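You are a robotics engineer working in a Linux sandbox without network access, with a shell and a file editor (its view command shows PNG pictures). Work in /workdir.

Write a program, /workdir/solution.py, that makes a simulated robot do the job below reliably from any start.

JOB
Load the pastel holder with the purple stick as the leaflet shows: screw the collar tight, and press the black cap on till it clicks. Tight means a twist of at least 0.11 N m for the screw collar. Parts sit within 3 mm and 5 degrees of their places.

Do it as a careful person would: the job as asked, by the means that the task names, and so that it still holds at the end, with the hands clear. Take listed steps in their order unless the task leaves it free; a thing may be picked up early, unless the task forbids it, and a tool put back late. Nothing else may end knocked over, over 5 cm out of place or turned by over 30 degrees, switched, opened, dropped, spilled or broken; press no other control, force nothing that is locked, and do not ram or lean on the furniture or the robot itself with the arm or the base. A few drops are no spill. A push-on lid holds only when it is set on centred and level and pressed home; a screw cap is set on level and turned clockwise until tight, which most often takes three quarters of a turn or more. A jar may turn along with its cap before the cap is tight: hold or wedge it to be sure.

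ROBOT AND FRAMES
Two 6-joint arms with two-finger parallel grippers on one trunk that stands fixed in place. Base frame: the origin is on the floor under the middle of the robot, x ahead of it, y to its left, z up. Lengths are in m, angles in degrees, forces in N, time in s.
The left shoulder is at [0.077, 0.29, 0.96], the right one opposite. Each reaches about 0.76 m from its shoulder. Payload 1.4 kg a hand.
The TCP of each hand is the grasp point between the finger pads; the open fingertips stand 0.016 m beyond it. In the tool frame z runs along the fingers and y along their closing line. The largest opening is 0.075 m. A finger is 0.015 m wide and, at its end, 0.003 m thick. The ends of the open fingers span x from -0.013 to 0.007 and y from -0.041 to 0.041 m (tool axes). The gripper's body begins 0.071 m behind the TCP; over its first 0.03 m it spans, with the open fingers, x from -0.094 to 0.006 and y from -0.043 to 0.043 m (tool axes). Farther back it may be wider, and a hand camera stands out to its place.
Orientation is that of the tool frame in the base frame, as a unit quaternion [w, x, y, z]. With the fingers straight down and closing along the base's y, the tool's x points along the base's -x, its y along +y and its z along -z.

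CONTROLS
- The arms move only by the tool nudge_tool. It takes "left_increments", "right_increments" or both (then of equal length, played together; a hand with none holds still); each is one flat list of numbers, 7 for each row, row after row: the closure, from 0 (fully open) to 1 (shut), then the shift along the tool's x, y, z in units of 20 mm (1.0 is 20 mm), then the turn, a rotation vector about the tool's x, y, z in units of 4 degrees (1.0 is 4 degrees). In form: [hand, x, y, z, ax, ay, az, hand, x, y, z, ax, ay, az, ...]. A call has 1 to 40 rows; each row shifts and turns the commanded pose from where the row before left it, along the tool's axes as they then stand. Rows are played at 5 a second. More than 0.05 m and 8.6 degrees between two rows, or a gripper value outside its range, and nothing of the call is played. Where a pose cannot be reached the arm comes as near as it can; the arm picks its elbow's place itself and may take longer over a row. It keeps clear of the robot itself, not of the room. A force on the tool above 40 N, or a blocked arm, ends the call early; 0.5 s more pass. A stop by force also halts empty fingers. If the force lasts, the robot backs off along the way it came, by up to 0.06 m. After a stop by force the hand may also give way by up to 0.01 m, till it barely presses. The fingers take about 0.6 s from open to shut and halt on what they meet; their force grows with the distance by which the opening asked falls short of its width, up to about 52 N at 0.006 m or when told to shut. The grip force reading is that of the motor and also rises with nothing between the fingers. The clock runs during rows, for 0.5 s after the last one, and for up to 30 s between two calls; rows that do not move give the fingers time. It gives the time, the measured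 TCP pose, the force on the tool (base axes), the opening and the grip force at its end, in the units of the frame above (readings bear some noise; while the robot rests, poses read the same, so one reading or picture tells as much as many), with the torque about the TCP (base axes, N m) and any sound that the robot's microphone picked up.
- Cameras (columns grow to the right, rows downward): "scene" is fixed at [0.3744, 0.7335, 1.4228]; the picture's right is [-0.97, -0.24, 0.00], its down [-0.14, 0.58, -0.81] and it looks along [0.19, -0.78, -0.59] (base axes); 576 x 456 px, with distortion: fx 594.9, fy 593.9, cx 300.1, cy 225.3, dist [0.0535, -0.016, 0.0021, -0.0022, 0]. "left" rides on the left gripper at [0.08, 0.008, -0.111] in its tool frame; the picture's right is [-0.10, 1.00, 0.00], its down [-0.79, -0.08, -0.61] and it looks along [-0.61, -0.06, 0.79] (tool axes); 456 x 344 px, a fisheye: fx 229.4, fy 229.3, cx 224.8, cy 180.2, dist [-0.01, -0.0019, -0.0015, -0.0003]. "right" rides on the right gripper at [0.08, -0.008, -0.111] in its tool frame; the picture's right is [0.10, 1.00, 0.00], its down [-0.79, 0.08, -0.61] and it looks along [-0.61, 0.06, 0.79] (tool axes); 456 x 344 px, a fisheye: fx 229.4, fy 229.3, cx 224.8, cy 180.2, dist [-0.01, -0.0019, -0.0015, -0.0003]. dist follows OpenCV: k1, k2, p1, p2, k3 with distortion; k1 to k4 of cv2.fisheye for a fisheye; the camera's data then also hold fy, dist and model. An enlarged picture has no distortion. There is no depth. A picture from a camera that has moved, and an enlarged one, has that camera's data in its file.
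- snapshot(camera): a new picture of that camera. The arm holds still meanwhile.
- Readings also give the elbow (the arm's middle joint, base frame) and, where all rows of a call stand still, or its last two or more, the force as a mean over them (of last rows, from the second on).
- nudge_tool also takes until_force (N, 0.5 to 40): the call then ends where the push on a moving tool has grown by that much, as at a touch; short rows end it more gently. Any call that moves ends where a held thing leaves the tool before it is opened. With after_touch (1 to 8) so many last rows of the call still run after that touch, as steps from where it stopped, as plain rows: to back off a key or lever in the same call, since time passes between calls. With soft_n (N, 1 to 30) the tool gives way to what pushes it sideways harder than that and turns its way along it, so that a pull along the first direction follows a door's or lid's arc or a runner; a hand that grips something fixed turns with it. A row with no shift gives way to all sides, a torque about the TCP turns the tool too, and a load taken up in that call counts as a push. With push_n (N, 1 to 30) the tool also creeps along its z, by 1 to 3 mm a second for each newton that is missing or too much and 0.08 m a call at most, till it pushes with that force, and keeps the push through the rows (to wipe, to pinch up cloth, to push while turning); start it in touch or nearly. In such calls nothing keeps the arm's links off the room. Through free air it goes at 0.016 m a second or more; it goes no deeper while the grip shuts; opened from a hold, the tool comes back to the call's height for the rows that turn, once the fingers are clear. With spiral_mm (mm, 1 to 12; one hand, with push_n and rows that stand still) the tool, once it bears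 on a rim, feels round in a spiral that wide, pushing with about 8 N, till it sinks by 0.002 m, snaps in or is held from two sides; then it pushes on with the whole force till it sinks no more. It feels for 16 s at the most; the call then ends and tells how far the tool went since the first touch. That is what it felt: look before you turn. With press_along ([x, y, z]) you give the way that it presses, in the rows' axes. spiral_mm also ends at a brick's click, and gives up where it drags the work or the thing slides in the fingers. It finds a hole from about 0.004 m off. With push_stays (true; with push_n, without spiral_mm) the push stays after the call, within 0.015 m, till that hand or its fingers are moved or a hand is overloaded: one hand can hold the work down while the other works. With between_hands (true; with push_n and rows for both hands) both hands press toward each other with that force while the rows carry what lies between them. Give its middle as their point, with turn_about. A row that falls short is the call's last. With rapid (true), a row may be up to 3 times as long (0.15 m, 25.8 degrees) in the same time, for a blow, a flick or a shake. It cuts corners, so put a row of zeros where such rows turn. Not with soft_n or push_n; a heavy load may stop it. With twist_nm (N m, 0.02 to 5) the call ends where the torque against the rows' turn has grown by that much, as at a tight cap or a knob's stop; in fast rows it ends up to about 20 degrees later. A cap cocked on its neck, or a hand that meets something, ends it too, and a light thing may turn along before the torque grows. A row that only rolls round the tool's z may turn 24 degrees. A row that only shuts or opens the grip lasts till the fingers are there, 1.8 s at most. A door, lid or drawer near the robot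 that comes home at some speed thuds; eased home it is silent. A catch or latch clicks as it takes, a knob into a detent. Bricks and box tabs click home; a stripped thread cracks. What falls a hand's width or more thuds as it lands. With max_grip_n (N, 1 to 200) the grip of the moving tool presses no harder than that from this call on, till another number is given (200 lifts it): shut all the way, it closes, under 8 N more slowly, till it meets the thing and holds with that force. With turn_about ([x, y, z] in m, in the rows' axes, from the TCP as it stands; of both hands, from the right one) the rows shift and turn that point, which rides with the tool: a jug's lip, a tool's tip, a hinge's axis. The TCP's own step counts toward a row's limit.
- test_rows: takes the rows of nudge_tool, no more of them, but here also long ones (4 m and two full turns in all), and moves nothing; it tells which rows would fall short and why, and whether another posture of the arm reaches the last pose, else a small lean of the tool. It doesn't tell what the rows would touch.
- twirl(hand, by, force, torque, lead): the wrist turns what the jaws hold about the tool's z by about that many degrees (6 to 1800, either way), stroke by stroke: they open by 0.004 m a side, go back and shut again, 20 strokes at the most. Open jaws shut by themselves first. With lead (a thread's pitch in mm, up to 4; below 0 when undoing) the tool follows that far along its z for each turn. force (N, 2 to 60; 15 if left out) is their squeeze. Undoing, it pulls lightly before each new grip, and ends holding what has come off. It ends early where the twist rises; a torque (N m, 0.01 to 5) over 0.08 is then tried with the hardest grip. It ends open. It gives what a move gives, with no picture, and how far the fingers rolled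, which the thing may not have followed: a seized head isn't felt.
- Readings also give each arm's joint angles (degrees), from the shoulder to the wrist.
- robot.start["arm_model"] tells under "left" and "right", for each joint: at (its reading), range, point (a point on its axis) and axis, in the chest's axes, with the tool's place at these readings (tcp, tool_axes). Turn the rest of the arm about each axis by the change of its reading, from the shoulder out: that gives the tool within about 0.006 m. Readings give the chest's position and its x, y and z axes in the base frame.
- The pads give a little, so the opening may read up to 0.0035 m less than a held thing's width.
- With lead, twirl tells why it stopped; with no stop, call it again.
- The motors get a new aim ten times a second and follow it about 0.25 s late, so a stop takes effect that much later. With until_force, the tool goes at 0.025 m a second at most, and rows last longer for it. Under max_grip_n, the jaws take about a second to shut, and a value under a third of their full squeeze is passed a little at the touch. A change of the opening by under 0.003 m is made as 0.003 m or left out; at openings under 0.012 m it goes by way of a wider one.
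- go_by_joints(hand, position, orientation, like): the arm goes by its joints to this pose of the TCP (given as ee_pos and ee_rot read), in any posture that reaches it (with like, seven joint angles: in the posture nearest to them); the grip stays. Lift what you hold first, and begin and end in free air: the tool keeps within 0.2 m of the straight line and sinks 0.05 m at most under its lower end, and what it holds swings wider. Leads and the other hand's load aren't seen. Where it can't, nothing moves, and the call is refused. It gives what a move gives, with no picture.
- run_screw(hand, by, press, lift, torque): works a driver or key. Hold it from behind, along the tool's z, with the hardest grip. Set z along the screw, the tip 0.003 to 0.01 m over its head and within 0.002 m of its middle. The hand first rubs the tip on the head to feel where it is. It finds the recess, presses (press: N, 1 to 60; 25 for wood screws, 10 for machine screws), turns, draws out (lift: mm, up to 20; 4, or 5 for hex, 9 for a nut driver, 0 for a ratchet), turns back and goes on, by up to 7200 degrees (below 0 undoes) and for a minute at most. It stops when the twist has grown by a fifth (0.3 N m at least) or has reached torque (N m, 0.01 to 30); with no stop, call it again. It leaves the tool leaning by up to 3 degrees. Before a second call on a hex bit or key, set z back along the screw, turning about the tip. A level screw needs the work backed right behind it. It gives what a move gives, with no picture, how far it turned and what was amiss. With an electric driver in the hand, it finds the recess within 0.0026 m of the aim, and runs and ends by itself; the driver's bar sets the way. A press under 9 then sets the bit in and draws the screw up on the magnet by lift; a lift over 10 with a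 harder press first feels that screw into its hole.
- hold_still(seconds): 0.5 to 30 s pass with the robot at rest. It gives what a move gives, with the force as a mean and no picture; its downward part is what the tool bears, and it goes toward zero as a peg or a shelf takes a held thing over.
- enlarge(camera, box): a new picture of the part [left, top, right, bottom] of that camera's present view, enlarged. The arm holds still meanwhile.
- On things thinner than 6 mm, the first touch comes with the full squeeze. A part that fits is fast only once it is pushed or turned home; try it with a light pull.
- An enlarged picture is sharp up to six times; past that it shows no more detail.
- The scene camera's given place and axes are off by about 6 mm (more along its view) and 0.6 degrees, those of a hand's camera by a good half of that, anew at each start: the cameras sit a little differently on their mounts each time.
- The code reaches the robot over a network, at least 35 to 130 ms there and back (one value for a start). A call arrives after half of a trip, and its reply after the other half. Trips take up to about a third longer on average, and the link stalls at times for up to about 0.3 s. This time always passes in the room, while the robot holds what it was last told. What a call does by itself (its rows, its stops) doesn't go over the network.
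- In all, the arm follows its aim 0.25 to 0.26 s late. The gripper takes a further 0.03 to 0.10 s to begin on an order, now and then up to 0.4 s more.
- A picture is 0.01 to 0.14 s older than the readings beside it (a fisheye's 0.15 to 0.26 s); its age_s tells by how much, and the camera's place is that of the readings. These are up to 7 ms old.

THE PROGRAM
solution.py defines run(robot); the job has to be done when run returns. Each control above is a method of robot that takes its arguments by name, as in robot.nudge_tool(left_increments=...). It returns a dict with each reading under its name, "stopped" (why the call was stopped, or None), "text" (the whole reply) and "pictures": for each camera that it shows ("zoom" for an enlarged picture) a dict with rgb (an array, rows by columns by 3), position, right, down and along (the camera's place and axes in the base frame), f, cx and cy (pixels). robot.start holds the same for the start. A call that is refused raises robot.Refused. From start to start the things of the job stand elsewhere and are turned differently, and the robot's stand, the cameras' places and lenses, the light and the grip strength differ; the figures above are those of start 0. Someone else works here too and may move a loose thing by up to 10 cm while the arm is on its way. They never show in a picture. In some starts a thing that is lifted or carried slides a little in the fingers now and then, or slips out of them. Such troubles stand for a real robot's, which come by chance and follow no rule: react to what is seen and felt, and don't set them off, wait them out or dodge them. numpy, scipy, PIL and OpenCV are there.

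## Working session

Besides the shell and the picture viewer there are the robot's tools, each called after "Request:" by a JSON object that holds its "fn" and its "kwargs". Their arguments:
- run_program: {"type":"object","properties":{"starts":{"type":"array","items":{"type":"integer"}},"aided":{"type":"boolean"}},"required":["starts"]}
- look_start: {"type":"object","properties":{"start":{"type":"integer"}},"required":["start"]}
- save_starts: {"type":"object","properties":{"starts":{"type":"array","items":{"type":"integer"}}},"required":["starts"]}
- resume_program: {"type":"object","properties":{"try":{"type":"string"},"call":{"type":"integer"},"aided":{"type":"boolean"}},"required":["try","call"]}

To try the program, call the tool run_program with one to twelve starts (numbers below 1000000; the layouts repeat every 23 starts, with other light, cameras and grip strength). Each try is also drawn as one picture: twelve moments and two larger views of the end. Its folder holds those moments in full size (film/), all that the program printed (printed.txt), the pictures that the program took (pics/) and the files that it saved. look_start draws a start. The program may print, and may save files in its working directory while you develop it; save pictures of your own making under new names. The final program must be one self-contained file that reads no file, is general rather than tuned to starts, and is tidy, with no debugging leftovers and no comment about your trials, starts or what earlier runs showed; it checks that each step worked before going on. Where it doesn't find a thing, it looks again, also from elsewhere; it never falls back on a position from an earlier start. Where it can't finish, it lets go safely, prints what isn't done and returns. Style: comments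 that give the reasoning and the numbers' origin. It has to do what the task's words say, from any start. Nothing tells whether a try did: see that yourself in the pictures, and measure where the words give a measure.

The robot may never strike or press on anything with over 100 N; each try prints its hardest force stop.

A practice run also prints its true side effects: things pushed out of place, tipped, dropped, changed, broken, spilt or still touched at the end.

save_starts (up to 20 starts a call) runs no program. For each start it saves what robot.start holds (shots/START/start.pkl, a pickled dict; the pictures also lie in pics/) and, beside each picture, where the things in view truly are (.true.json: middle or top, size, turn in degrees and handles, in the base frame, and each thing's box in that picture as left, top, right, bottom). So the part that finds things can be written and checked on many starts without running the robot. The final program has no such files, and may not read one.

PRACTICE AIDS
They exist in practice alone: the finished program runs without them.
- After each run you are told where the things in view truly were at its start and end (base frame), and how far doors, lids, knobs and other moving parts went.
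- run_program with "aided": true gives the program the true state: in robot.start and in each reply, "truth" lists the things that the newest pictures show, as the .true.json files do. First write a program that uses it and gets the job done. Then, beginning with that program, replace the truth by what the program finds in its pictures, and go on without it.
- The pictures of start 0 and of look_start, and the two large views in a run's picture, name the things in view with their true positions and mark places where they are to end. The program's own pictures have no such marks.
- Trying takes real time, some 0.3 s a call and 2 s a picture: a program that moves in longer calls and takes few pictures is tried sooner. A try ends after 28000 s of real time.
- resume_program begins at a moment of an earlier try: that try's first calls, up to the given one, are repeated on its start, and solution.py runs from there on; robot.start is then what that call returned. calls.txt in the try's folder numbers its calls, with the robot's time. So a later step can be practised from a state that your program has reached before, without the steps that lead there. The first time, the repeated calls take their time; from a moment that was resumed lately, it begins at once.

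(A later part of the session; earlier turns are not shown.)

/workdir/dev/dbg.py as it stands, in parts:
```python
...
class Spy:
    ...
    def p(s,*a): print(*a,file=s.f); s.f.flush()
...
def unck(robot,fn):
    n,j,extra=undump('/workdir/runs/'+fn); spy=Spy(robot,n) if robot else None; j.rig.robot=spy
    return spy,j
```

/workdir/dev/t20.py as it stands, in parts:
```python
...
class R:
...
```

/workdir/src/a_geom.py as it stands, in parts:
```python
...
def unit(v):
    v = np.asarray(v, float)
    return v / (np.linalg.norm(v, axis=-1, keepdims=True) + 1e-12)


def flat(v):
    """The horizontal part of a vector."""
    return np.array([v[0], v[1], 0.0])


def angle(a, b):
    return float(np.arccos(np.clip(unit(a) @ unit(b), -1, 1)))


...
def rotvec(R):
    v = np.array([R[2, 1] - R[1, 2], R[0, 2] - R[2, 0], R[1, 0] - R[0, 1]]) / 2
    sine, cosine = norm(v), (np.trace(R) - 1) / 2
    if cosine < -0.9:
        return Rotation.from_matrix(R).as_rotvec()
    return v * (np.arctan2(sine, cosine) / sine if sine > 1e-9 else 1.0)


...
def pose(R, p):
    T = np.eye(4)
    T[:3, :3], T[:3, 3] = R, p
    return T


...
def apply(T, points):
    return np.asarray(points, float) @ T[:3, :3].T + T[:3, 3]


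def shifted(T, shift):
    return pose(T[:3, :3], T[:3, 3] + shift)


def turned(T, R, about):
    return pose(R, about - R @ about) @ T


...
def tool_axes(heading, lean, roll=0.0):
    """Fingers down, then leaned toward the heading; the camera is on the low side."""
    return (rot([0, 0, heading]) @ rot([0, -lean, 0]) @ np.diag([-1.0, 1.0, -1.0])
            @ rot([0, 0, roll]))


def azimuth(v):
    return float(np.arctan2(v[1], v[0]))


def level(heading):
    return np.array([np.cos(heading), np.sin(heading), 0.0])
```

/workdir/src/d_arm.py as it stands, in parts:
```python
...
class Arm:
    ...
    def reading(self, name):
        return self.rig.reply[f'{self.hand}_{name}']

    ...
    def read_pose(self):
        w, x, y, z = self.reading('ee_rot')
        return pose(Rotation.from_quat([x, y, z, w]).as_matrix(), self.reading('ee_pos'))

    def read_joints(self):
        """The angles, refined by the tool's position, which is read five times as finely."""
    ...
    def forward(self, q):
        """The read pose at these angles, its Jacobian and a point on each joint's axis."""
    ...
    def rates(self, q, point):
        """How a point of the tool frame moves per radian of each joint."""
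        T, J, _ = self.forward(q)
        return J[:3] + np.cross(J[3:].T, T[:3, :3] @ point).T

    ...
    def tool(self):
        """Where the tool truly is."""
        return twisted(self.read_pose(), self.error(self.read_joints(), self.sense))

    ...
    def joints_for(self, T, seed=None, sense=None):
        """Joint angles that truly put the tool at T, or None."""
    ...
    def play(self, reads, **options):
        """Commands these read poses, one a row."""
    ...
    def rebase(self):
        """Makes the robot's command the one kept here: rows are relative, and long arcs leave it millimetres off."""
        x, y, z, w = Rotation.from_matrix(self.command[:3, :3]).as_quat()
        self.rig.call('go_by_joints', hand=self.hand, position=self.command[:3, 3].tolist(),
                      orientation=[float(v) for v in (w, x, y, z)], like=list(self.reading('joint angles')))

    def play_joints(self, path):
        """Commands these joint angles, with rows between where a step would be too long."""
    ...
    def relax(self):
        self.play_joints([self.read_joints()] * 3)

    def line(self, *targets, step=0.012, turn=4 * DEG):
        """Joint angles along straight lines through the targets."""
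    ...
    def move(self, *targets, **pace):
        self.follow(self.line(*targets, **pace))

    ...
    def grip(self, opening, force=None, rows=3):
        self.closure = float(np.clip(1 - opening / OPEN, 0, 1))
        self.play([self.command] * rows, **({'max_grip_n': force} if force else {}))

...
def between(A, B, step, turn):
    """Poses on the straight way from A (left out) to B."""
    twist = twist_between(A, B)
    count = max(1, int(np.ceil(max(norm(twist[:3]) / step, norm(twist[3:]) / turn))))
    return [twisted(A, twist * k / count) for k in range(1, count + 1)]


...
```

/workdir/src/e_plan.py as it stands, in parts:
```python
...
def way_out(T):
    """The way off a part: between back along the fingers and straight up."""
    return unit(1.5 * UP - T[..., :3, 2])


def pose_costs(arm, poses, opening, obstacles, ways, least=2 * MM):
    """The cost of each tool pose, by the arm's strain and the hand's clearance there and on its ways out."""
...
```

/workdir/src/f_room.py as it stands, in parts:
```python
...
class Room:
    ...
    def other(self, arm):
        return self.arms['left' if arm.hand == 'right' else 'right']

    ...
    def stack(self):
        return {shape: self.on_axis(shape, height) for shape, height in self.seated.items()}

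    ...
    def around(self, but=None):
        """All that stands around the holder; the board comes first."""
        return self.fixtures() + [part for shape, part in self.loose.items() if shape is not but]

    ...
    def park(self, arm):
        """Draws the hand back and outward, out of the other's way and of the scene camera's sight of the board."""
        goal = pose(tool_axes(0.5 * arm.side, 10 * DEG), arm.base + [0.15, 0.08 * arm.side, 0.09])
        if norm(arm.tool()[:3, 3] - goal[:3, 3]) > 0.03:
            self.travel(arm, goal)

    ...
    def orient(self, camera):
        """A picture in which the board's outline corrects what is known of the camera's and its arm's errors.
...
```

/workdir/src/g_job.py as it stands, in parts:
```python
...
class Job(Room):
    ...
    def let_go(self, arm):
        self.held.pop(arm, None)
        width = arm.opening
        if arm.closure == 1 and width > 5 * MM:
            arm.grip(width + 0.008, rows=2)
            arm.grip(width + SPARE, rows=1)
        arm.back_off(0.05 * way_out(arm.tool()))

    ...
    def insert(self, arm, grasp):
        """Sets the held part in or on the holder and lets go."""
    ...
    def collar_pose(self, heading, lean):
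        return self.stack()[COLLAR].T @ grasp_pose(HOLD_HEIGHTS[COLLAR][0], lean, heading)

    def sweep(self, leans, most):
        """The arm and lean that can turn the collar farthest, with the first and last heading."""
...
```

View /workdir/runs/036_start53/film.png

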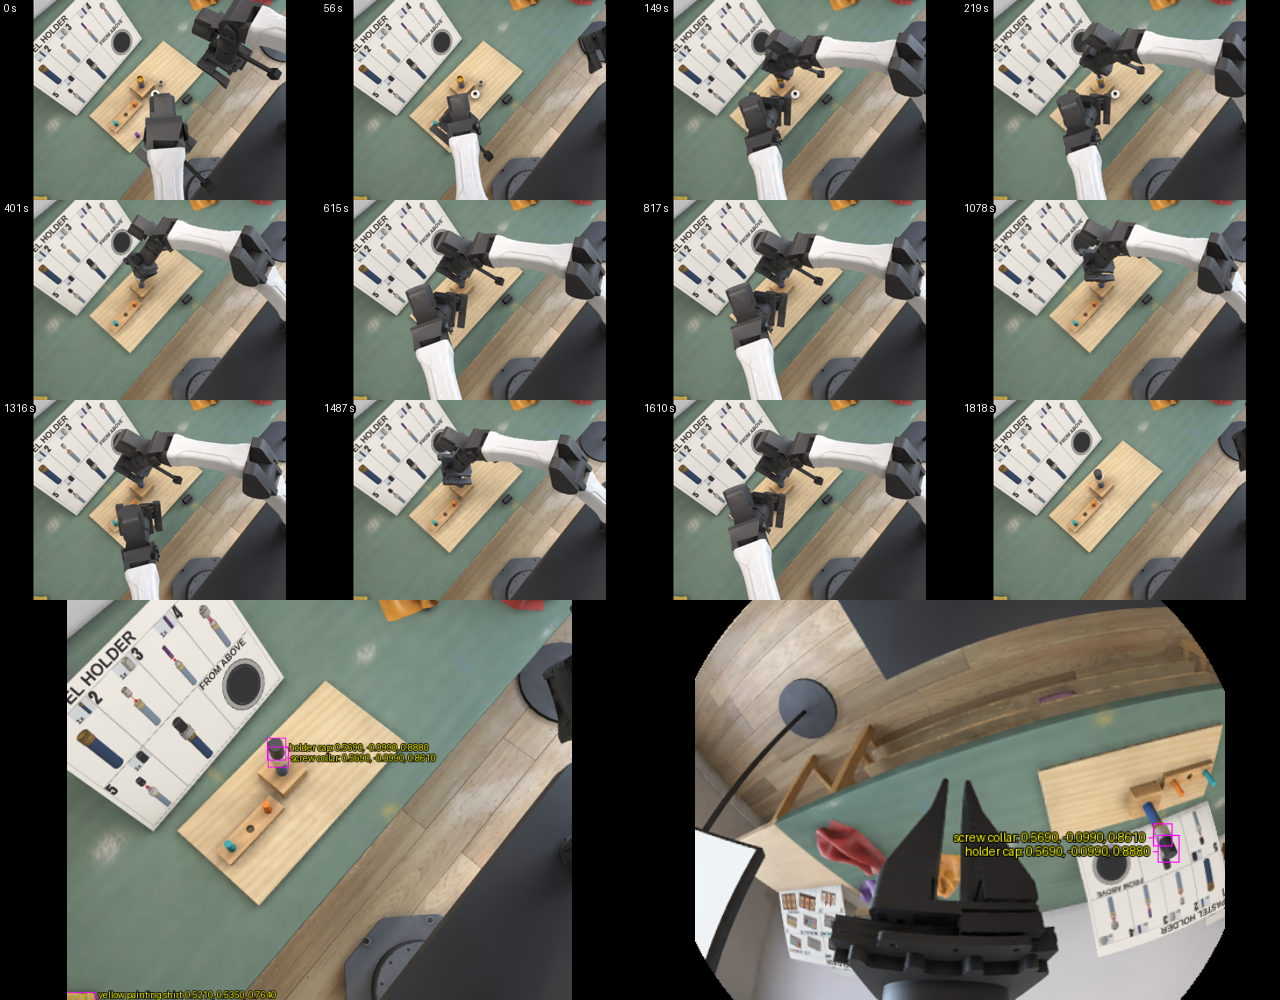

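```bash
cd /workdir
sed -n 1,60p src/e_plan.py; grep -n "CHECKPOINT" runs/036_start53/log.txt runs/036_start48/log.txt runs/036_start51/log.txt; grep -n "> tighten" runs/036_start48/log.txt runs/036_start51/log.txt runs/036_start58/log.txt| head -20; cat dev/ed.py
```

```text
# ---------------------------------------------------------------- planning

# How high on each part its wall may be held (m from its middle); the first height is the best.
HOLD_HEIGHTS = {COLLET: (0.008, -0.006), STICK: (0.016, -0.016), COLLAR: (-0.002, -0.010), CAP: (0.002, 0.012, -0.012)}
PAD = 0.008       # the part's axis passes this far beyond the TCP, half way to the fingertips
SHALLOW = 0.012   # or this far, where the fingertips have no room beside it
SPARE = 0.018     # the fingers come with this much more opening than the part is wide
LEANS = np.radians(np.arange(-135, 136, 7.5))
SPINS = np.radians(np.arange(0, 360, 10))


def grasp_pose(height, lean, spin, depth=PAD):
    """The tool in the part's frame."""
    return pose(tool_axes(spin, lean), height * UP) @ pose(np.eye(3), -depth * UP)


def span(shape, grasp):
    """How wide the part is between the fingers."""
    return 2 * np.where(np.abs(grasp[..., 2, 1]) > 0.7, shape.half, shape.radius)


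def grasp_table(shape):
    """A row of grasps is one way to hold the part; along it the hand goes round the part's axis.

    Also gives each row a cost for a less sure hold. The last rows pinch the part's ends, high
    enough to have the rim of an open end on the pad.
    """
    rows = [(grasp_pose(height, lean, 0, depth), 0.4 * (k > 0) + 0.4 * (depth > PAD))
            for k, height in enumerate(HOLD_HEIGHTS[shape]) for depth in (PAD, SHALLOW) for lean in LEANS]
    rows += [(grasp_pose(0, 90 * DEG, 0, shape.radius + 0.001) @ pose(rot(roll * UP), np.zeros(3)), 0.5)
             for roll in (-90 * DEG, 90 * DEG)]
    return (np.array([[pose(rot(spin * UP), np.zeros(3)) @ grasp for spin in SPINS] for grasp, _ in rows]),
            np.array([cost for _, cost in rows]))


GRASPS, HOLD_COSTS = ({shape: grasp_table(shape)[k] for shape in HOLD_HEIGHTS} for k in (0, 1))


def way_out(T):
    """The way off a part: between back along the fingers and straight up."""
    return unit(1.5 * UP - T[..., :3, 2])


def pose_costs(arm, poses, opening, obstacles, ways, least=2 * MM):
    """The cost of each tool pose, by the arm's strain and the hand's clearance there and on its ways out."""
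    costs = np.zeros(len(poses))
    stations = [poses.copy() for _ in range(3)]
    for station, distance in zip(stations, (0, 0.02, 0.04)):
        station[:, :3, 3] += distance * ways
        costs = np.maximum(costs, arm.strain(station))
    solids = hand_solids(opening)
    tips, rest = solids[:2], solids[2:]
    for station, share in zip(stations, (1, 0, 0)):
        for group, needed, ample in ((rest, 6 * MM, 16 * MM), (tips, least, least + 4 * MM)):
            costs[costs > 1] = np.inf
            live = np.isfinite(costs)
            if live.any():
                gaps = clearance(station[live], group, obstacles)
                costs[live] += np.where(gaps < needed, np.inf, share * 0.3 * np.maximum(ample - gaps, 0) / (ample - needed))
    return costs
runs/036_start53/log.txt:2:CHECKPOINT find_collet call 2
runs/036_start53/log.txt:92:CHECKPOINT make_room call 73
runs/036_start53/log.txt:101:CHECKPOINT fit_collet call 73
runs/036_start53/log.txt:227:CHECKPOINT fit_stick call 113
runs/036_start53/log.txt:366:CHECKPOINT fit_collar call 170
runs/036_start53/log.txt:641:CHECKPOINT fasten call 244
runs/036_start53/log.txt:1580:CHECKPOINT fit_cap call 825
runs/036_start53/log.txt:1901:CHECKPOINT press_cap call 929
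runs/036_start48/log.txt:2:CHECKPOINT find_collet call 2
runs/036_start48/log.txt:92:CHECKPOINT make_room call 70
runs/036_start48/log.txt:101:CHECKPOINT fit_collet call 70
runs/036_start48/log.txt:230:CHECKPOINT fit_stick call 111
runs/036_start48/log.txt:343:CHECKPOINT fit_collar call 159
runs/036_start48/log.txt:508:CHECKPOINT fasten call 218
runs/036_start48/log.txt:1039:CHECKPOINT fit_cap call 554
runs/036_start48/log.txt:1174:CHECKPOINT press_cap call 608
runs/036_start51/log.txt:2:CHECKPOINT find_collet call 2
runs/036_start51/log.txt:81:CHECKPOINT make_room call 65
runs/036_start51/log.txt:90:CHECKPOINT fit_collet call 65
runs/036_start51/log.txt:254:CHECKPOINT fit_stick call 120
runs/036_start51/log.txt:368:CHECKPOINT fit_collar call 171
runs/036_start51/log.txt:548:CHECKPOINT fasten call 234
runs/036_start51/log.txt:913:CHECKPOINT fit_cap call 488
runs/036_start51/log.txt:1103:CHECKPOINT press_cap call 564
runs/036_start48/log.txt:596:> tighten #297
runs/036_start48/log.txt:675:> tighten #344
runs/036_start48/log.txt:753:> tighten #390
runs/036_start48/log.txt:831:> tighten #436
runs/036_start48/log.txt:910:> tighten #483
runs/036_start48/log.txt:989:> tighten #530
runs/036_start51/log.txt:634:> tighten #311
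runs/036_start51/log.txt:716:> tighten #361
runs/036_start51/log.txt:799:> tighten #412
runs/036_start51/log.txt:871:> tighten #462
runs/036_start58/log.txt:740:> tighten #321
runs/036_start58/log.txt:818:> tighten #367
runs/036_start58/log.txt:898:> tighten #415
runs/036_start58/log.txt:977:> tighten #462
def sub(fn,a,b,n=1):
    fn='/workdir/'+fn; s=open(fn).read(); assert s.count(a)>=1,(fn,a); assert n!=1 or s.count(a)==1,(fn,a,s.count(a)); open(fn,'w').write(s.replace(a,b))
def cut(fn,a,b,new):
    "replace from a (included) up to b (excluded)"
    fn='/workdir/'+fn; s=open(fn).read(); assert s.count(a)==1,(a,s.count(a)); i=s.index(a); k=s.index(b,i+1) if b else len(s); open(fn,'w').write(s[:i]+new+s[k:])
```

```bash
cd /workdir; cat > dev/x_wedge.py <<'EOF'
from dbg import *
def wfollow(arm,path,force,moment,ramp=(1,1),**opt):
    path=np.array([arm.read_joints(),*path])
    ahead=np.minimum(np.arange(len(path)-1)+4,len(path)-1)
    travel=path[ahead]-path[np.maximum(ahead-4,0)]
    ways=np.where(np.abs(travel)>0.1*DEG,np.sign(travel),0)
    for way in ways: arm.sense=np.where(way,way,arm.sense)
    cmds=list(path[1:]+ways*arm.drag)
    out=[]
    for c,q,s in zip(cmds,path[1:],np.linspace(*ramp,len(cmds))):
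        off=(arm.rates(q,PAD*UP).T@force+arm.forward(q)[1][3:].T@moment)/STIFFNESS
        out.append(c+s*off)
    reads,last=[],arm.command
    for q in out+out[-1:]:
        T=arm.forward(np.clip(q,*arm.limits.T))[0]; reads+=between(last,T,0.045,8*DEG); last=T
    arm.play(reads,**opt); return off/DEG
def setup(robot,fn,call):
    spy,j=unck(robot,fn); j.rig.reply=robot.start; spy.n=call
    for a in j.arms.values():
        a.command=a.read_pose(); a.closure=float(np.clip(1-a.opening/OPEN,0,1)); a.rebase()
    j.seated[COLLAR]=SEATS[COLLAR]
    return spy,j
def truth(spy):
    spy.snapshot(camera='scene'); t=spy.truth
    b,c,bo=t['holder barrel'],t['screw collar'],[v for k,v in t.items() if 'board' in k][0]
    return 'bar y%d t%d rel %d z%.0f board %s'%(b['yaw'],b['tilt'],(c['yaw']-b['yaw'])%360,c['centre'][2]*1e3,np.array(bo['centre'][:2])*1e3)
def variant(spy,j,arm,lean,first,last,down,out,side,mom,twist=None,grip=True):
    T=j.collar_pose(first,lean)
    arm.move(T,step=0.008)
    if grip: arm.grip(0,200,rows=2)
    r=unit(flat(T[:3,3]-arm.base)); s=np.cross(UP,r)
    F=out*r+side*s-down*UP; M=-mom*r   # tips the top toward +s
    hold=lambda a,b: wfollow(arm,[arm.read_joints()]*4,F,M,(a,b))
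    res=''
    try:
        hold(.15,.6); hold(1,1); off=hold(1,1)
        m0=arm.reading('ft_torque')[2]; w=arm.tool(); mid=apply(w,PAD*UP); axis=unit(mid-j.stack()[BARREL].end(-1))
        if not grip: axis=UP
        res+=' off%s moved%s m0 %.2f %s'%(off,(mid-apply(T,PAD*UP))*1e3,m0,truth(spy))
        q0=arm.tool()
        try:
            wfollow(arm,arm.line(*[turned(w,rot(axis*a),mid) for a in np.linspace(0,last-first,12)[1:]]),F,M,**({'twist_nm':twist} if twist else {}))
            res+=' -> M %.2f F%s'%(arm.reading('ft_torque')[2],np.array(arm.reading('contact_force')))
            res+=' turned %.0f'%(rotvec(arm.tool()[:3,:3]@q0[:3,:3].T)[2]/DEG)
            hold(.75,0)
        except Trouble as e:
            res+=' -> STOP %s M %.2f turned %.0f'%(str(e)[28:120],arm.reading('ft_torque')[2],rotvec(arm.tool()[:3,:3]@q0[:3,:3].T)[2]/DEG); arm.relax()
    except Trouble as e:
        res+=' EARLY '+str(e)[:120]; arm.relax()
    arm.grip(TURNING_OPENING,rows=1)
    spy.p('VAR',(down,out,side,mom,twist),res,truth(spy))
def run_variants(robot,fn,call,variants):
    spy,j=setup(robot,fn,call)
    try:
        arm,lean,first,last=j.sweep(np.radians([30,35,40]),40*DEG)
        spy.p('VAR sweep',arm.hand,lean/DEG,first/DEG,last/DEG,azimuth(j.stack()[COLLAR].at-arm.base)/DEG)
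        j.park(j.other(arm)); arm.closure=1-TURNING_OPENING/OPEN
        T=j.collar_pose(first,lean); j.travel(arm,shifted(T,0.04*way_out(T))); j.orient(arm.hand)
        for v in variants: variant(spy,j,arm,lean,first,last,*v)
        j.let_go(arm)
    except Exception: spy.p(traceback.format_exc()); print(traceback.format_exc()[-300:])
EOF
cat > solution.py <<'EOF'
import sys; sys.path.insert(0,'/workdir/dev')
from x_wedge import *
def run(robot):
    run_variants(robot,'036_start53/ck_fasten.pkl',321,[(0,0,0,0,None,False),(0,0,0,0),(10,3,0,0),(20,7,0,0,0.11),(20,7,0,0),
      (12,4,0,0.5),(12,4,0,-0.5),(12,4,0,0.9),(12,4,0,-0.9),(12,4,4,0),(12,4,-4,0),(12,4,0,0.9,0.15),(12,4,0,-0.9,0.15),(12,4,0,0,0.08),(12,4,0,0,0.04),(0,0,0,0,0.04)])
EOF
```

```text
(no output)
```

Request:
{"fn": "resume_program", "kwargs": {"try": "036_start53", "call": 321, "aided": true}}

```text
start 53: the program ran to its end; ended at 797 s after 166 calls; force stops 0; side effects: none; picture: runs/037_start53/film.png
truly, at the start (base frame, m): collet middle [0.52, -0.161, 0.762], turned -56.0 degrees; purple pastel stick middle [0.447, 0.054, 0.775], turned 62.0 degrees; screw collar middle [0.505, -0.11, 0.763], turned -38.0 degrees; holder cap middle [0.399, -0.181, 0.754], turned 176.0 degrees; teal pastel stick middle [0.537, 0.075, 0.775], turned -90.0 degrees; orange pastel stick middle [0.537, -0.025, 0.775], turned -90.0 degrees; holder barrel middle [0.567, -0.1, 0.8], turned -90.0 degrees; loading board middle [0.537, -0.1, 0.76], turned -90.0 degrees
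truly, at the end (base frame, m): purple pastel stick middle [0.567, -0.099, 0.867], turned -108.0 degrees; screw collar middle [0.568, -0.1, 0.861], turned 175.0 degrees; holder cap middle [0.399, -0.181, 0.754], turned 176.0 degrees; holder barrel middle [0.568, -0.1, 0.8], turned 99.0 degrees; orange pastel stick middle [0.538, -0.025, 0.775], turned -90.0 degrees; loading board middle [0.538, -0.1, 0.76], turned -90.0 degrees; teal pastel stick middle [0.538, 0.075, 0.775], turned -90.0 degrees; holder leaflet middle [0.799, -0.049, 0.873], turned -85.0 degrees; yellow painting shirt middle [0.521, 0.535, 0.764], its own corners (two of the hem, then the upper outer ends) [[0.497, 0.562, 0.741], [0.484, 0.514, 0.742], [0.546, 0.444, 0.741], [0.426, 0.613, 0.743]], the middle of its top edge [0.524, 0.576, 0.741], 25% lying open
```

```bash
cd /workdir; grep -E "^VAR|Trace|Error" runs/037_start53/log.txt | cut -c1-330
```

```text
VAR sweep right 29.999999999999996 55.0 14.999999999999998 21.014824614305372
VAR (0, 0, 0, 0, None)  off[0. 0. 0. 0. 0. 0.] moved[-0.8 -4.4  0.6] m0 0.01 bar y65 t0 rel 93 z861 board [ 537. -100.] -> M 0.05 F[-1.9 -1.3  0.1] turned -40 bar y65 t0 rel 93 z861 board [ 537. -100.]
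VAR (0, 0, 0, 0, None)  off[0. 0. 0. 0. 0. 0.] moved[-0.1  3.5  1.6] m0 0.03 bar y65 t0 rel 93 z861 board [ 537. -100.] -> M 0.11 F[3.3 1.5 4.4] turned -40 bar y25 t0 rel 94 z861 board [ 537. -100.]
VAR (10, 3, 0, 0, None)  off[-0.   3.6  1.8  1.1  1.9 -0.4] moved[ 0.7 -0.3 -2.1] m0 -0.01 bar y25 t0 rel 94 z861 board [ 537. -100.] -> M 0.22 F[-2.9 -1.9 10.1] turned -39 bar y-14 t0 rel 93 z861 board [ 537. -100.]
VAR (20, 7, 0, 0, 0.11)  off[-0.1  7.1  3.4  0.9  3.7 -0.8] moved[ 0.1  0.5 -7.3] m0 0.02 bar y-14 t0 rel 93 z861 board [ 537. -100.] -> STOP topped in row 3 (right hand): the torque grew by the amount asked; the commanded pose is now M -0.08 turned -6 bar y-14 t0 rel 88 z861 board [ 537. -100.]
VAR (20, 7, 0, 0, None)  off[-0.1  7.1  3.4  0.4  3.8 -0.9] moved[-0.3  1.2 -9.6] m0 -0.07 bar y-12 t1 rel 88 z860 board [ 537. -100.] -> M 0.19 F[-2.2 -0.8 20.7] turned -37 bar y-44 t0 rel 83 z861 board [ 537. -100.]
VAR (12, 4, 0, 0.5, None)  off[-0.   4.2  2.1  0.4  4.8 -1.8] moved[-1.5  1.8 -7.3] m0 -0.03 bar y-41 t1 rel 83 z861 board [ 537. -100.] -> M 0.09 F[-1.1 -0.7 13.8] turned -37 bar y-76 t0 rel 83 z861 board [ 537. -100.]
VAR (12, 4, 0, -0.5, None)  off[-0.   4.3  2.1  0.6 -0.1  0.8] moved[ 0.8  3.9 -8.1] m0 -0.06 bar y-75 t0 rel 83 z861 board [ 537. -100.] -> M 0.10 F[ 0.5 -0.9 13.3] turned -38 bar y-113 t0 rel 83 z861 board [ 537. -100.]
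VAR (12, 4, 0, 0.9, None)  off[-0.   4.2  2.1  0.4  6.7 -2.8] moved[-1.8  0.4 -7.4] m0 -0.08 bar y-109 t2 rel 83 z861 board [ 537. -100.] -> M 0.19 F[-1.8  0.1 10.3] turned -36 bar y-136 t0 rel 76 z861 board [ 537. -100.]
VAR (12, 4, 0, -0.9, None)  off[-0.   4.3  2.1  0.8 -2.   1.8] moved[-1.3  3.4 -6.9] m0 -0.03 bar y-135 t0 rel 76 z861 board [ 537. -100.] -> M 0.18 F[ 0.2 -1.6 13.7] turned -39 bar y-172 t0 rel 76 z861 board [ 537. -100.]
VAR (12, 4, 4, 0, None)  off[ 1.5  4.3  2.1  0.7 -1.5  0.3] moved[-2.8  7.4 -7.2] m0 -0.07 bar y-170 t1 rel 76 z861 board [ 537. -100.] -> M 0.12 F[ 0.5 -2.6 14.7] turned -37 bar y154 t0 rel 77 z861 board [ 537. -100.]
VAR (12, 4, -4, 0, None)  off[-1.6  4.2  2.   0.2  6.2 -1.3] moved[  1.5  -2.2 -10. ] m0 -0.09 bar y156 t0 rel 76 z861 board [ 538. -100.] -> M 0.20 F[-5.2  0.1 14.7] turned -38 bar y119 t0 rel 76 z861 board [ 538. -100.]
VAR (12, 4, 0, 0.9, 0.15)  off[-0.   4.2  2.1  0.4  6.7 -2.8] moved[-1.2  1.3 -8.2] m0 -0.05 bar y123 t2 rel 76 z861 board [ 538. -100.] -> STOP topped in row 4 (right hand): the torque grew by the amount asked; the commanded pose is now M -0.05 turned -6 bar y117 t0 rel 76 z861 board [ 538. -100.]
VAR (12, 4, 0, -0.9, 0.15)  off[-0.   4.3  2.1  0.7 -2.1  1.8] moved[ 0.3 -0.1 -7.1] m0 0.04 bar y117 t1 rel 76 z861 board [ 538. -100.] -> STOP topped in row 7 (right hand): the torque grew by the amount asked; the commanded pose is now M -0.04 turned -19 bar y99 t0 rel 76 z861 board [ 538. -100.]
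VAR (12, 4, 0, 0, 0.08)  off[-0.   4.3  2.1  0.4  2.4 -0.5] moved[ 0.8  4.6 -6.9] m0 -0.02 bar y100 t0 rel 76 z861 board [ 538. -100.] -> STOP topped in row 3 (right hand): the torque grew by the amount asked; the commanded pose is now M -0.04 turned -2 bar y99 t0 rel 76 z861 board [ 538. -100.]
VAR (12, 4, 0, 0, 0.04)  off[-0.   4.3  2.1  0.6  2.3 -0.5] moved[ 2.6  2.8 -3.2] m0 -0.05 bar y99 t0 rel 76 z861 board [ 538. -100.] -> STOP topped in row 3 (right hand): the torque grew by the amount asked; the commanded pose is now M -0.05 turned -1 bar y101 t0 rel 76 z861 board [ 538. -100.]
VAR (0, 0, 0, 0, 0.04)  off[0. 0. 0. 0. 0. 0.] moved[-1.7  1.8 -4.1] m0 -0.04 bar y102 t1 rel 76 z861 board [ 538. -100.] -> STOP topped in row 4 (right hand): the torque grew by the amount asked; the commanded pose is now M -0.07 turned -4 bar y99 t0 rel 76 z861 board [ 538. -100.]
```

```bash
cd /workdir; cat >> dev/x_wedge.py <<'EOF'

def tfollow(arm,path,w,ramp=(1,1),**opt):
    "w: wrench in the tool frame about the TCP"
    path=np.array([arm.read_joints(),*path])
    ahead=np.minimum(np.arange(len(path)-1)+4,len(path)-1)
    travel=path[ahead]-path[np.maximum(ahead-4,0)]
    ways=np.where(np.abs(travel)>0.1*DEG,np.sign(travel),0)
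    for way in ways: arm.sense=np.where(way,way,arm.sense)
    cmds=list(path[1:]+ways*arm.drag)
    out=[]
    for c,q,s in zip(cmds,path[1:],np.linspace(*ramp,len(cmds))):
        T,J,_=arm.forward(q); R=T[:3,:3]
        off=J.T@np.r_[R@w[:3],R@w[3:]]/STIFFNESS
        out.append(c+s*off)
    arm.play_joints(out+out[-1:]); return off/DEG
def variant2(spy,j,arm,lean,first,last,down,out,side,mom,grip=True,parts=4):
    T=j.collar_pose(first,lean)
    arm.move(T,step=0.008)
    if grip: arm.grip(0,200,rows=2)
    h=level(first); s=np.cross(UP,h); R=T[:3,:3]
    f=R.T@(out*h+side*s-down*UP); w=np.r_[f,R.T@(-mom*h)+np.cross(PAD*UP,f)]
    hold=lambda a,b: tfollow(arm,[arm.read_joints()]*4,w,(a,b))
    res=''
    try:
        hold(.15,.6); hold(1,1); off=hold(1,1)
        m0=arm.reading('ft_torque')[2]; W=arm.tool(); mid=apply(W,PAD*UP); axis=unit(mid-j.stack()[BARREL].end(-1))
        if not grip: axis=UP
        res+=' off%s moved%s %s | M %.2f'%(off,(mid-apply(T,PAD*UP))*1e3,truth(spy),m0)
        for k in range(parts):
            W=arm.tool(); mid=apply(W,PAD*UP); axis=unit(mid-j.stack()[BARREL].end(-1)) if grip else UP
            tfollow(arm,arm.line(*[turned(W,rot(axis*a),mid) for a in np.linspace(0,(last-first)/parts,5)[1:]]),w)
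            res+=' %.2f(%.0f)'%(arm.reading('ft_torque')[2],rotvec(arm.tool()[:3,:3]@W[:3,:3].T)[2]/DEG)
        res+=' | F%s %s'%(np.array(arm.reading('contact_force')),truth(spy))
        hold(.75,0)
    except Trouble as e:
        res+=' EARLY '+str(e)[:120]; arm.relax()
    arm.grip(TURNING_OPENING,rows=1)
    spy.p('VAR',(down,out,side,mom),res,j.rig.sounds or '')
def run2(robot,fn,call,variants):
    spy,j=setup(robot,fn,call)
    try:
        arm,lean,first,last=j.sweep(np.radians([30,35,40]),40*DEG)
        spy.p('VAR sweep',arm.hand,lean/DEG,first/DEG,last/DEG,azimuth(j.stack()[COLLAR].at-arm.base)/DEG)
        j.park(j.other(arm)); arm.closure=1-TURNING_OPENING/OPEN
        T=j.collar_pose(first,lean); j.travel(arm,shifted(T,0.04*way_out(T))); j.orient(arm.hand)
        for v in variants: variant2(spy,j,arm,lean,first,last,*v)
        j.let_go(arm)
    except Exception: spy.p(traceback.format_exc()); print(traceback.format_exc()[-300:])
EOF
cat > solution.py <<'EOF'
import sys; sys.path.insert(0,'/workdir/dev')
from x_wedge import *
def run(robot):
    run2(robot,'036_start53/ck_fasten.pkl',321,[(0,0,0,0,False),(0,0,0,0,False),(0,0,0,0),(12,4,0,0),(12,4,0,0.7),(12,4,0,-0.7),(12,4,3,0.7),(12,4,-3,-0.7),
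      (12,4,4,1.0),(12,4,-4,-1.0),(6,2,3,0.7),(6,2,-3,-0.7),(12,4,5,1.4),(12,4,-5,-1.4),(20,7,4,1.0),(20,7,-4,-1.0)])
EOF
```

```text
(no output)
```

Request:
{"fn": "resume_program", "kwargs": {"try": "036_start53", "call": 321, "aided": true}}

```text
start 53: the program ran to its end; ended at 870 s after 213 calls; force stops 0; side effects: none; picture: runs/038_start53/film.png
truly, at the start (base frame, m): collet middle [0.52, -0.161, 0.762], turned -56.0 degrees; purple pastel stick middle [0.447, 0.054, 0.775], turned 62.0 degrees; screw collar middle [0.505, -0.11, 0.763], turned -38.0 degrees; holder cap middle [0.399, -0.181, 0.754], turned 176.0 degrees; teal pastel stick middle [0.537, 0.075, 0.775], turned -90.0 degrees; orange pastel stick middle [0.537, -0.025, 0.775], turned -90.0 degrees; holder barrel middle [0.567, -0.1, 0.8], turned -90.0 degrees; loading board middle [0.537, -0.1, 0.76], turned -90.0 degrees
truly, at the end (base frame, m): purple pastel stick middle [0.569, -0.098, 0.867], turned 134.0 degrees; screw collar middle [0.568, -0.098, 0.861], turned 63.0 degrees; holder cap middle [0.399, -0.181, 0.754], turned 176.0 degrees; holder barrel middle [0.568, -0.098, 0.8], turned -13.0 degrees; orange pastel stick middle [0.538, -0.023, 0.775], turned -90.0 degrees; loading board middle [0.538, -0.098, 0.76], turned -90.0 degrees; teal pastel stick middle [0.539, 0.077, 0.775], turned -90.0 degrees; holder leaflet middle [0.799, -0.049, 0.873], turned -85.0 degrees; yellow painting shirt middle [0.521, 0.535, 0.764], its own corners (two of the hem, then the upper outer ends) [[0.497, 0.562, 0.741], [0.484, 0.514, 0.742], [0.546, 0.444, 0.741], [0.426, 0.613, 0.743]], the middle of its top edge [0.524, 0.576, 0.741], 25%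 lying open
```

```bash
cd /workdir; grep -E "^VAR|Trace|Error" runs/038_start53/log.txt | cut -c1-330
```

```text
VAR sweep right 29.999999999999996 55.0 14.999999999999998 21.014824614305372
VAR (0, 0, 0, 0)  off[0. 0. 0. 0. 0. 0.] moved[-1.6 -2.7  0.4] bar y65 t0 rel 93 z861 board [ 537. -100.] | M -0.01 0.02(-10) 0.03(-10) 0.02(-10) 0.03(-10) | F[-4.5 -2.8 -0.3] bar y65 t0 rel 93 z861 board [ 537. -100.] 
VAR (0, 0, 0, 0)  off[0. 0. 0. 0. 0. 0.] moved[-0.9 -0.1  0.9] bar y65 t0 rel 93 z861 board [ 537. -100.] | M -0.03 0.03(-10) 0.02(-10) 0.05(-10) 0.01(-10) | F[-4.6 -3.1 -0.4] bar y65 t0 rel 93 z861 board [ 537. -100.] 
VAR (0, 0, 0, 0)  off[0. 0. 0. 0. 0. 0.] moved[-0.9  3.3  1.1] bar y65 t0 rel 93 z861 board [ 537. -100.] | M 0.04 0.03(-10) 0.06(-10) 0.05(-10) 0.08(-10) | F[ 1.   0.2 -0.3] bar y25 t2 rel 94 z861 board [ 537. -100.] 
VAR (12, 4, 0, 0)  off[ 1.   4.1  2.   0.4 -0.3 -0. ] moved[-1.8  6.3 -2. ] bar y26 t1 rel 93 z861 board [ 537. -100.] | M 0.04 0.10(-9) 0.15(-9) 0.15(-10) 0.09(-10) | F[-0.2  0.1  8.6] bar y-6 t2 rel 88 z861 board [ 537. -100.] 
VAR (12, 4, 0, 0.7)  off[ 0.8  3.8  1.7 -1.9  2.6 -2. ] moved[-1.1  7.3 -2.2] bar y-6 t2 rel 89 z861 board [ 537. -100.] | M 0.01 0.20(-9) 0.24(-9) 0.24(-8) 0.21(-9) | F[-2.4 -1.1  9.6] bar y-27 t5 rel 76 z861 board [ 537. -100.] 
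VAR (12, 4, 0, -0.7)  off[ 1.   4.4  2.3  2.8 -3.3  2. ] moved[-3.1  5.1 -2.9] bar y-29 t0 rel 76 z861 board [ 537. -100.] | M 0.05 0.10(-10) 0.11(-10) 0.17(-10) 0.09(-10) | F[ 1.4 -2.  10.6] bar y-69 t2 rel 76 z861 board [ 537. -100.] 
VAR (12, 4, 3, 0.7)  off[ 1.9  4.   2.1  0.5  0.1 -1.2] moved[-4.3  7.5 -1.9] bar y-68 t2 rel 76 z861 board [537. -99.] | M -0.06 0.11(-8) 0.37(-7) 0.41(-8) 0.26(-8) | F[ 1.3 -1.9 11.9] bar y-97 t5 rel 76 z861 board [537. -99.] 
VAR (12, 4, -3, -0.7)  off[ 0.   4.3  1.9  0.4 -0.7  1.2] moved[-0.9  3.  -2.5] bar y-100 t0 rel 76 z861 board [537. -99.] | M 0.02 0.17(-10) 0.15(-10) 0.19(-10) 0.16(-10) | F[0.5 0.9 9.8] bar y-139 t4 rel 76 z861 board [537. -99.] 
VAR (12, 4, 4, 1.0)  off[ 2.1  3.9  2.1  0.3  0.5 -1.9] moved[-5.7 10.5 -2.4] bar y-137 t3 rel 76 z861 board [537. -99.] | M -0.05 0.17(-8) 0.49(-7) 0.26(-9) 0.47(-7) | F[ 0.4 -2.5 13.3] bar y-155 t6 rel 76 z861 board [537. -99.] 
VAR (12, 4, -4, -1.0)  off[-0.2  4.3  1.9  0.7 -1.1  1.9] moved[-0.5  1.2 -2.8] bar y-158 t1 rel 76 z861 board [537. -99.] | M -0.01 0.16(-11) 0.22(-10) 0.21(-10) 0.51(-8) | F[-4.6 -0.4 11.6] bar y164 t5 rel 76 z861 board [537. -99.] 
VAR (6, 2, 3, 0.7)  off[ 1.4  1.9  1.1  0.2  0.3 -1.2] moved[-3.4  6.2  0.5] bar y164 t1 rel 77 z861 board [538. -99.] | M -0.06 0.08(-8) 0.13(-8) 0.29(-8) 0.46(-7) | F[ 2.7 -2.2  6.5] bar y142 t5 rel 76 z861 board [538. -99.] 
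VAR (6, 2, -3, -0.7)  off[-0.5  2.2  0.9  0.2 -0.6  1.2] moved[-0.5 -2.7  0.4] bar y139 t1 rel 77 z861 board [538. -99.] | M -0.02 0.09(-11) 0.21(-10) 0.19(-10) 0.26(-10) | F[-2.7  0.4  5.2] bar y101 t5 rel 76 z861 board [538. -99.] 
VAR (12, 4, 5, 1.4)  off[ 2.4  3.8  2.1 -0.2  1.3 -2.7] moved[-5.2 11.3 -1.6] bar y104 t4 rel 76 z861 board [538. -99.] | M -0.10 0.28(-7) 0.21(-8) 0.50(-6) 0.52(-7) | F[-2.2 -6.5 13.4] bar y91 t6 rel 76 z861 board [538. -99.] 
VAR (12, 4, -5, -1.4)  off[-0.5  4.5  2.   1.3 -2.   2.7] moved[ 2.3 -2.2  0.9] bar y84 t3 rel 76 z861 board [538. -99.] | M 0.01 0.34(-10) 0.34(-9) 0.37(-9) 0.60(-7) | F[-4.4 -0.6  9.7] bar y50 t6 rel 76 z861 board [538. -99.] 
VAR (20, 7, 4, 1.0)  off[ 2.8  6.6  3.3  0.2  0.1 -1.9] moved[-4.5 13.5 -4.5] bar y54 t4 rel 76 z861 board [538. -99.] | M 0.01 0.36(-7) 0.29(-7) 0.43(-8) 0.56(-7) | F[-1.8 -4.9 15.5] bar y28 t6 rel 76 z861 board [538. -98.] 
VAR (20, 7, -4, -1.0)  off[ 0.5  7.   3.1  0.6 -1.5  1.9] moved[ 0.2  6.7 -4.9] bar y24 t3 rel 76 z861 board [538. -98.] | M 0.03 0.17(-11) 0.35(-9) 0.35(-9) 0.46(-9) | F[-7.1 -2.  18.8] bar y-13 t4 rel 76 z861 board [538. -98.] 
```

```bash
cd /workdir; awk '/> press_cap/,/END/' runs/036_start66/log.txt | cut -c1-260 | grep -v CAL | head -40; for s in 48 51 55 57 58 61 63 64 65 68; do echo == $s; awk '/> press_cap/,/< press_cap/' runs/036_start$s/log.txt | grep -A8 "< sink" | cut -c1-120 | grep -B3 snap; done
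```

```text
> press_cap #394
   #395 t694 r [ 217.3 -365.1 1012.3] F [-1.8 -0.5 -0.9] M [0.05, -0.02, 0.02] op 75/0  
   #396 t695 r go_by_joints [ 217.2 -365.1 1012.3] F [ 0.1 -0.5 -0.1] M [0.01, -0.02, 0.01] op 75/0  
   #397 t699 l [566.4   6.  942.5] F [-3.8  2.4 -1.3] M [-0.01, -0.05, 0.02] op 8/0  
   #398 t700 l go_by_joints [566.4   6.  942.6] F [-4.9  2.6 -1.2] M [-0.05, -0.03, 0.01] op 8/0  
   #400 t701 l [564.9   6.4 917.6] F [ 0.4 -0.2  0.3] M [0.02, 0.04, -0.01] op 8/0  
  < miss 0.0028 cpu 0.0
   #401 t703 l [567.6   5.  919.3] F [0.1 0.  0.3] M [-0.07, -0.01, -0.04] op 8/0  
   #402 t704 l [567.8   5.1 919.3] F [ 0.3 -0.6  0.2] M [0.02, 0.01, 0.0] op 8/0  
  < miss 0.0009 cpu 0.0
   #403 t706 l [567.6   5.6 913.3] F [-2.5  1.   1.4] M [0.0, 0.05, 0.02] op 8/0  
   #404 t708 l [567.5   5.2 913.2] F [-1.4  0.   0.9] M [-0.01, 0.02, 0.0] op 8/0  
   #405 t709 l [567.8   5.4 913.1] F [-2.   0.9  1.7] M [0.06, 0.05, 0.02] op 8/0  
   #406 t710 l [568.1   4.7 913.1] F [-3.5  1.7  2.6] M [0.01, 0.02, -0.04] op 8/0  
   #407 t711 l [569.1   4.4 912.9] F [-4.1  2.1  1.8] M [-0.01, 0.04, 0.02] op 8/0  
   #408 t712 l [569.3   4.5 913.7] F [-0.7  0.3  0.8] M [-0.06, -0.01, 0.01] op 8/0  
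  < sink 0.0018 cpu 0.0
   #409 t714 l [568.5   5.8 912.1] F [ 1.  -0.4  5.2] M [-0.04, -0.02, -0.01] op 8/0  
   #410 t715 l [567.3   6.4 910.9] F [-1.6  1.   6.8] M [-0.02, -0.07, -0.02] op 8/0  
   #411 t717 l [569.2   6.1 909.9] F [ 0.4 -0.4  9.2] M [-0.02, -0.07, 0.01] op 8/0  
   #412 t719 l [577.3  -0.1 910.9] F [-1.9  1.3  9.6] M [-0.06, 0.04, 0.01] op 8/0 STOP stopped in row 5 (left hand): the arm was blocked (hand on something outside); the commanded pose is now the measured one {'heard': 'snap'}
PRINT the left arm was stopped: stopped in row 5 (left hand): the arm was blocked (hand on something outside); the commanded pose is now the measured one
> recover #412
   #413 t720 l [577.3  -0.2 911.1] F [-0.4 -0.1 -0.1] M [-0.06, -0.01, -0.03] op 8/0  
   #414 t723 l [561.7   8.9 950.5] F [ 1.1 -0.2  0. ] M [-0.06, 0.02, 0.02] op 8/0  
> lay_aside left #414
< lay_aside None cpu 0.0
   #415 t728 l [ 218.9  378.5 1016.1] F [0.  0.5 0.2] M [-0.02, 0.0, 0.04] op 8/0  
   #416 t728 l go_by_joints [ 220.6  379.1 1015.7] F [ 0.4 -0.4  2.1] M [0.01, 0.08, 0.02] op 8/0  
   #417 t730 l [ 220.4  379.4 1015. ] F [ 0.2 -0.2 -0.2] M [-0.03, -0.04, 0.0] op 8/0  
> lay_aside left #417
< lay_aside None cpu 0.0
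   #418 t731 r [ 217.5 -364.8 1012.2] F [ 0.7 -0.3  0.3] M [0.0, 0.02, 0.04] op 75/0  
> lay_aside right #418
< lay_aside None cpu 0.0
> lay_aside right #418
< lay_aside None cpu 0.0
< recover None cpu 0.1
> press_cap #418
< press_cap None cpu 0.0
== 48
   #630 t1182 r [518.4 -49.1 926.4] F [ 0.1 -0.1  5.6] M [0.02, -0.03, -0.02] op 10/0  
   #631 t1184 r [517.6 -49.3 925.1] F [-0.7 -0.3  8.2] M [0.01, -0.03, 0.01] op 10/0  
   #632 t1186 r [517.9 -49.1 924.1] F [0.3 0.1 9.7] M [-0.02, 0.04, 0.02] op 10/0  
   #633 t1187 r [520.6 -48.  922.8] F [-2.6 -1.5 11.9] M [0.0, 0.06, -0.01] op 10/0  {'heard': 'snap'}
== 51
  < sink 0.0016 cpu 0.0
   #581 t1092 r [522.5   3.3 926.2] F [1.6 0.9 6.4] M [0.0, -0.01, 0.0] op 8/0  
   #582 t1094 r [522.9   3.4 924.2] F [ 1.2  0.7 10.2] M [-0.04, -0.01, -0.02] op 8/0  {'heard': 'snap'}
== 55
   #450 t817 l [518.1  50.1 923.3] F [-1.2  0.6  4.6] M [0.01, -0.05, -0.01] op 7/0  
   #451 t819 l [517.   50.4 922.1] F [-2.1  1.2  7.6] M [-0.01, -0.03, -0.02] op 7/0  
   #452 t820 l [517.8  50.  921.1] F [-0.6  0.4  9.8] M [-0.01, 0.01, 0.0] op 7/0  
   #453 t822 l [520.8  48.7 920. ] F [-2.9  1.5 12.1] M [0.04, 0.02, 0.02] op 7/0  {'heard': 'snap'}
== 57
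  < sink 0.0008 cpu 0.0
   #467 t870 r [469.6 -95.3 924. ] F [-0.5 -0.6  3. ] M [0.03, 0.0, 0.03] op 9/0  
   #468 t872 r [469.4 -95.5 923.5] F [0.1 0.2 6.9] M [0.01, 0.02, 0.01] op 9/0  
   #469 t874 r [469.1 -95.7 921.6] F [-0.4 -0.3  9.7] M [-0.04, 0.06, -0.05] op 9/0  {'heard': 'snap'}
== 58
  < sink 0.0014 cpu 0.0
   #671 t1304 l [518.   41.3 930.6] F [0.  0.4 5.4] M [0.0, -0.01, 0.01] op 10/0  
   #672 t1306 l [516.9  41.1 929.2] F [ 0.6 -0.6  9. ] M [-0.02, 0.04, 0.01] op 10/0  
   #673 t1308 l [516.   40.9 927.4] F [-0.9  0.5 10.5] M [0.03, 0.06, -0.03] op 10/0  {'heard': 'snap'}
== 61
  < sink 0.0013 cpu 0.0
   #409 t721 r [519.4 -52.1 920.7] F [-2.6 -1.4  4.1] M [0.01, -0.04, -0.04] op 10/0  
   #410 t723 r [518.3 -52.3 920. ] F [-2.7 -1.6  6.7] M [0.05, -0.05, -0.02] op 10/0  
   #411 t724 r [519.3 -52.8 918.4] F [-2.1 -1.5  8.7] M [0.03, -0.04, 0.03] op 10/0  {'heard': 'snap'}
== 63
  < sink 0.0005 cpu 0.0
   #485 t849 l [512.7  -0.8 925.4] F [ 0.6 -0.3  4.9] M [-0.02, -0.03, -0.04] op 10/0  
   #486 t850 l [512.1  -0.4 924.1] F [-0.6  0.1  7.8] M [-0.07, -0.03, 0.02] op 10/0  
   #487 t852 l [512.7  -0.7 922.2] F [ 0.1  0.2 10.4] M [-0.05, -0.07, -0.01] op 10/0  {'heard': 'snap'}
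== 64
  < sink 0.0014 cpu 0.0
   #477 t830 r [566.8 -50.9 921.3] F [-0.3 -0.1  5.4] M [-0.01, -0.06, 0.01] op 7/0  
   #478 t832 r [566.7 -50.6 919.7] F [1.2 0.6 9.6] M [0.02, -0.01, 0.04] op 7/0  
   #479 t833 r [567.7 -49.8 918.5] F [ 0.6  0.1 10.8] M [0.04, -0.03, 0.0] op 7/0  {'heard': 'snap'}
== 65
  < sink 0.0007 cpu 0.0
   #427 t747 r [515.2 -45.7 927.8] F [1.4 0.8 5.8] M [-0.01, 0.0, 0.01] op 9/0  
   #428 t748 r [514.9 -46.1 926.7] F [1.1 0.5 9.1] M [-0.01, 0.01, -0.03] op 9/0  
   #429 t750 r [515.1 -45.8 925. ] F [ 1.3  0.4 10.6] M [-0.01, -0.01, 0.01] op 9/0  {'heard': 'snap'}
== 68
  < sink 0.0012 cpu 0.0
   #441 t830 l [518.7  51.  921.8] F [-1.2  0.5  4.3] M [-0.03, -0.04, -0.03] op 9/0  
   #442 t831 l [518.6  52.4 921.3] F [-1.8  1.   7. ] M [0.01, -0.05, 0.0] op 9/0  
   #443 t833 l [518.5  52.6 919.8] F [-1.7  0.7  9.6] M [-0.03, -0.02, 0.0] op 9/0  {'heard': 'snap'}
```

```bash
cd /workdir; cat dev/t40.py | head -40; cat > dev/t80.py <<'EOF'
from dbg import *
import sys
for fn in sys.argv[1:]:
    _,j=unck(None,fn)
    cap=j.stack()[CAP]
    options=[(arm,shifted(pose(R,cap.end(1)),-R@FINGERTIPS),lean) for lean in np.radians(np.arange(10,50,5)) for arm in j.arms.values() for R in [tool_axes(azimuth(cap.at-arm.base),lean)]]
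    arm,T,lean=min(options,key=lambda o: pose_costs(o[0],o[1][None],0.008,j.around(),UP)[0]+2*angle(o[1][:3,2],-UP))
    q=arm.joints_for(T)
    print(fn,arm.hand,lean/DEG,q/DEG)
    for force in (9,12,15,27):
        F=-min(force,10)*UP+max(force-10,0)*T[:3,2]
        print('  ',force,arm.rates(q,FINGERTIPS).T@F/STIFFNESS/DEG)
EOF
cd dev; python3 t80.py 036_start66/ck_press_cap.pkl 036_start53/ck_press_cap.pkl 036_start64/ck_press_cap.pkl; grep -n "" ../runs/036_start66/calls.txt | sed -n 409,413p | cut -c1-900
```

```text
from sv import *
from t20 import R
POSES=undump('/workdir/dev/poses.pkl')
def job(k):
    fn='/tmp/job%d.pkl'%k
    if not os.path.exists(fn):
        b,w,z,at,tr=survey(k); from t28 import fixtures
        V=list(w.values()); dump((b,find_border(V,b,fixtures(b),paper,.09,.3)[1],find_border(V,b,fixtures(b),mat,-.3,-.115)[1],at),fn)
    b,L,E,at=undump(fn); from t20 import truth
    c=truth(k)['loading board']['centre']; D=pose(np.eye(3),[c[0],c[1],BOARD_Z])@inverse(b)
    j=Job(R(k)); j.rig.board=D@b; j.leaflet=D@L; j.edge=D@E; tr=truth(k)
    for s in PARTS:
        axis=UP if s is STICK or tr[NAMES[s]]['tilt']==0 else POSES[k,s.name].moved(D).axis*(-1 if (k,s)==(8,COLLET) else 1)
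        if tr[NAMES[s]]['tilt']==90: axis=unit(flat(axis))
        j.loose[s]=standing(s,np.array(tr[NAMES[s]]['centre']),axis)
        if tr[NAMES[s]]['tilt'] in (0,90): j.loose[s]=resting(s,j.loose[s].at,axis,j.floors(j.loose[s].at,0)[0])
    return j
def lean(g):
    i=inverse(g); return ('END' if abs(g[2,1])>.7 else '%+.0f h%.0f d%.0f'%(np.degrees(np.arctan2(-g[2,0],-g[2,2])),apply(g,np.array([0,0,-(g[:2,3]@g[:2,2])/max(g[:2,2]@g[:2,2],1e-9)]))[2]*1e3,-(g[:2,3]@g[:2,2])/max(g[:2,2]@g[:2,2],1e-9)*1e3))
def sim(j,k):
    out=['%2d: '%k]
    def step(shape,may):
        t=time.time(); cost,arm,g1,g2,rest=j.plan(j.loose[shape],may)
        out[0]+='%s %.1f %s%s%s (%.0fs) '%(shape.name[-6:],cost,arm.hand[0],lean(g1),(' RELAY'+str((rest.axis*10).round().astype(int))) if rest else '',time.time()-t)
        if rest is None or not np.isfinite(cost): return False
        j.loose[shape]=rest; return True
    j.shift=lambda s,m: (step(s,m),out.__setitem__(0,out[0]+'EARLY| '))
    j.make_room()
    for shape in PARTS:
        for n in range(3):
            if not step(shape,True): break
        del j.loose[shape]; j.seated[shape]=SEATS[shape]; out[0]+='| '
    print(out[0],flush=True)
if __name__=='__main__':
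  for k in map(int,sys.argv[1:]): sim(job(k),k)
036_start66/ck_press_cap.pkl left 45.0 [29.5 45.1 64.6 28.2 88.4  3.2]
   9 [ 0.   3.7  2.5  6.9  0.3 -0.2]
   12 [ 0.   4.6  2.9  6.9  0.4 -0.2]
   15 [ 0.   5.4  3.1  5.9  0.4 -0.2]
   27 [ 0.1  8.5  3.9  1.5  0.6 -0.2]
036_start53/ck_press_cap.pkl right 29.999999999999996 [21.3 41.9 61.7 41.8 88.6  1.2]
   9 [ 0.   3.4  2.3  5.3  0.2 -0.1]
   12 [-0.   4.4  2.8  5.6  0.3 -0.1]
   15 [-0.   5.4  3.2  5.1  0.4 -0.1]
   27 [-0.1  9.2  4.8  3.   0.8 -0.2]
036_start64/ck_press_cap.pkl right 40.0 [25.4 40.9 68.4 30.9 87.9 -1.3]
   9 [ 0.   3.5  2.4  6.4  0.2 -0. ]
   12 [ 0.   4.5  2.9  6.5  0.3 -0.1]
   15 [ 0.   5.3  3.1  5.6  0.3 -0.1]
   27 [ 0.1  8.6  4.2  2.1  0.5 -0.1]
409:409 713.8 s nudge_tool
410:410 715.4 s nudge_tool
411:411 716.9 s nudge_tool
412:412 719.0 s nudge_tool
413:413 720.1 s nudge_tool
```

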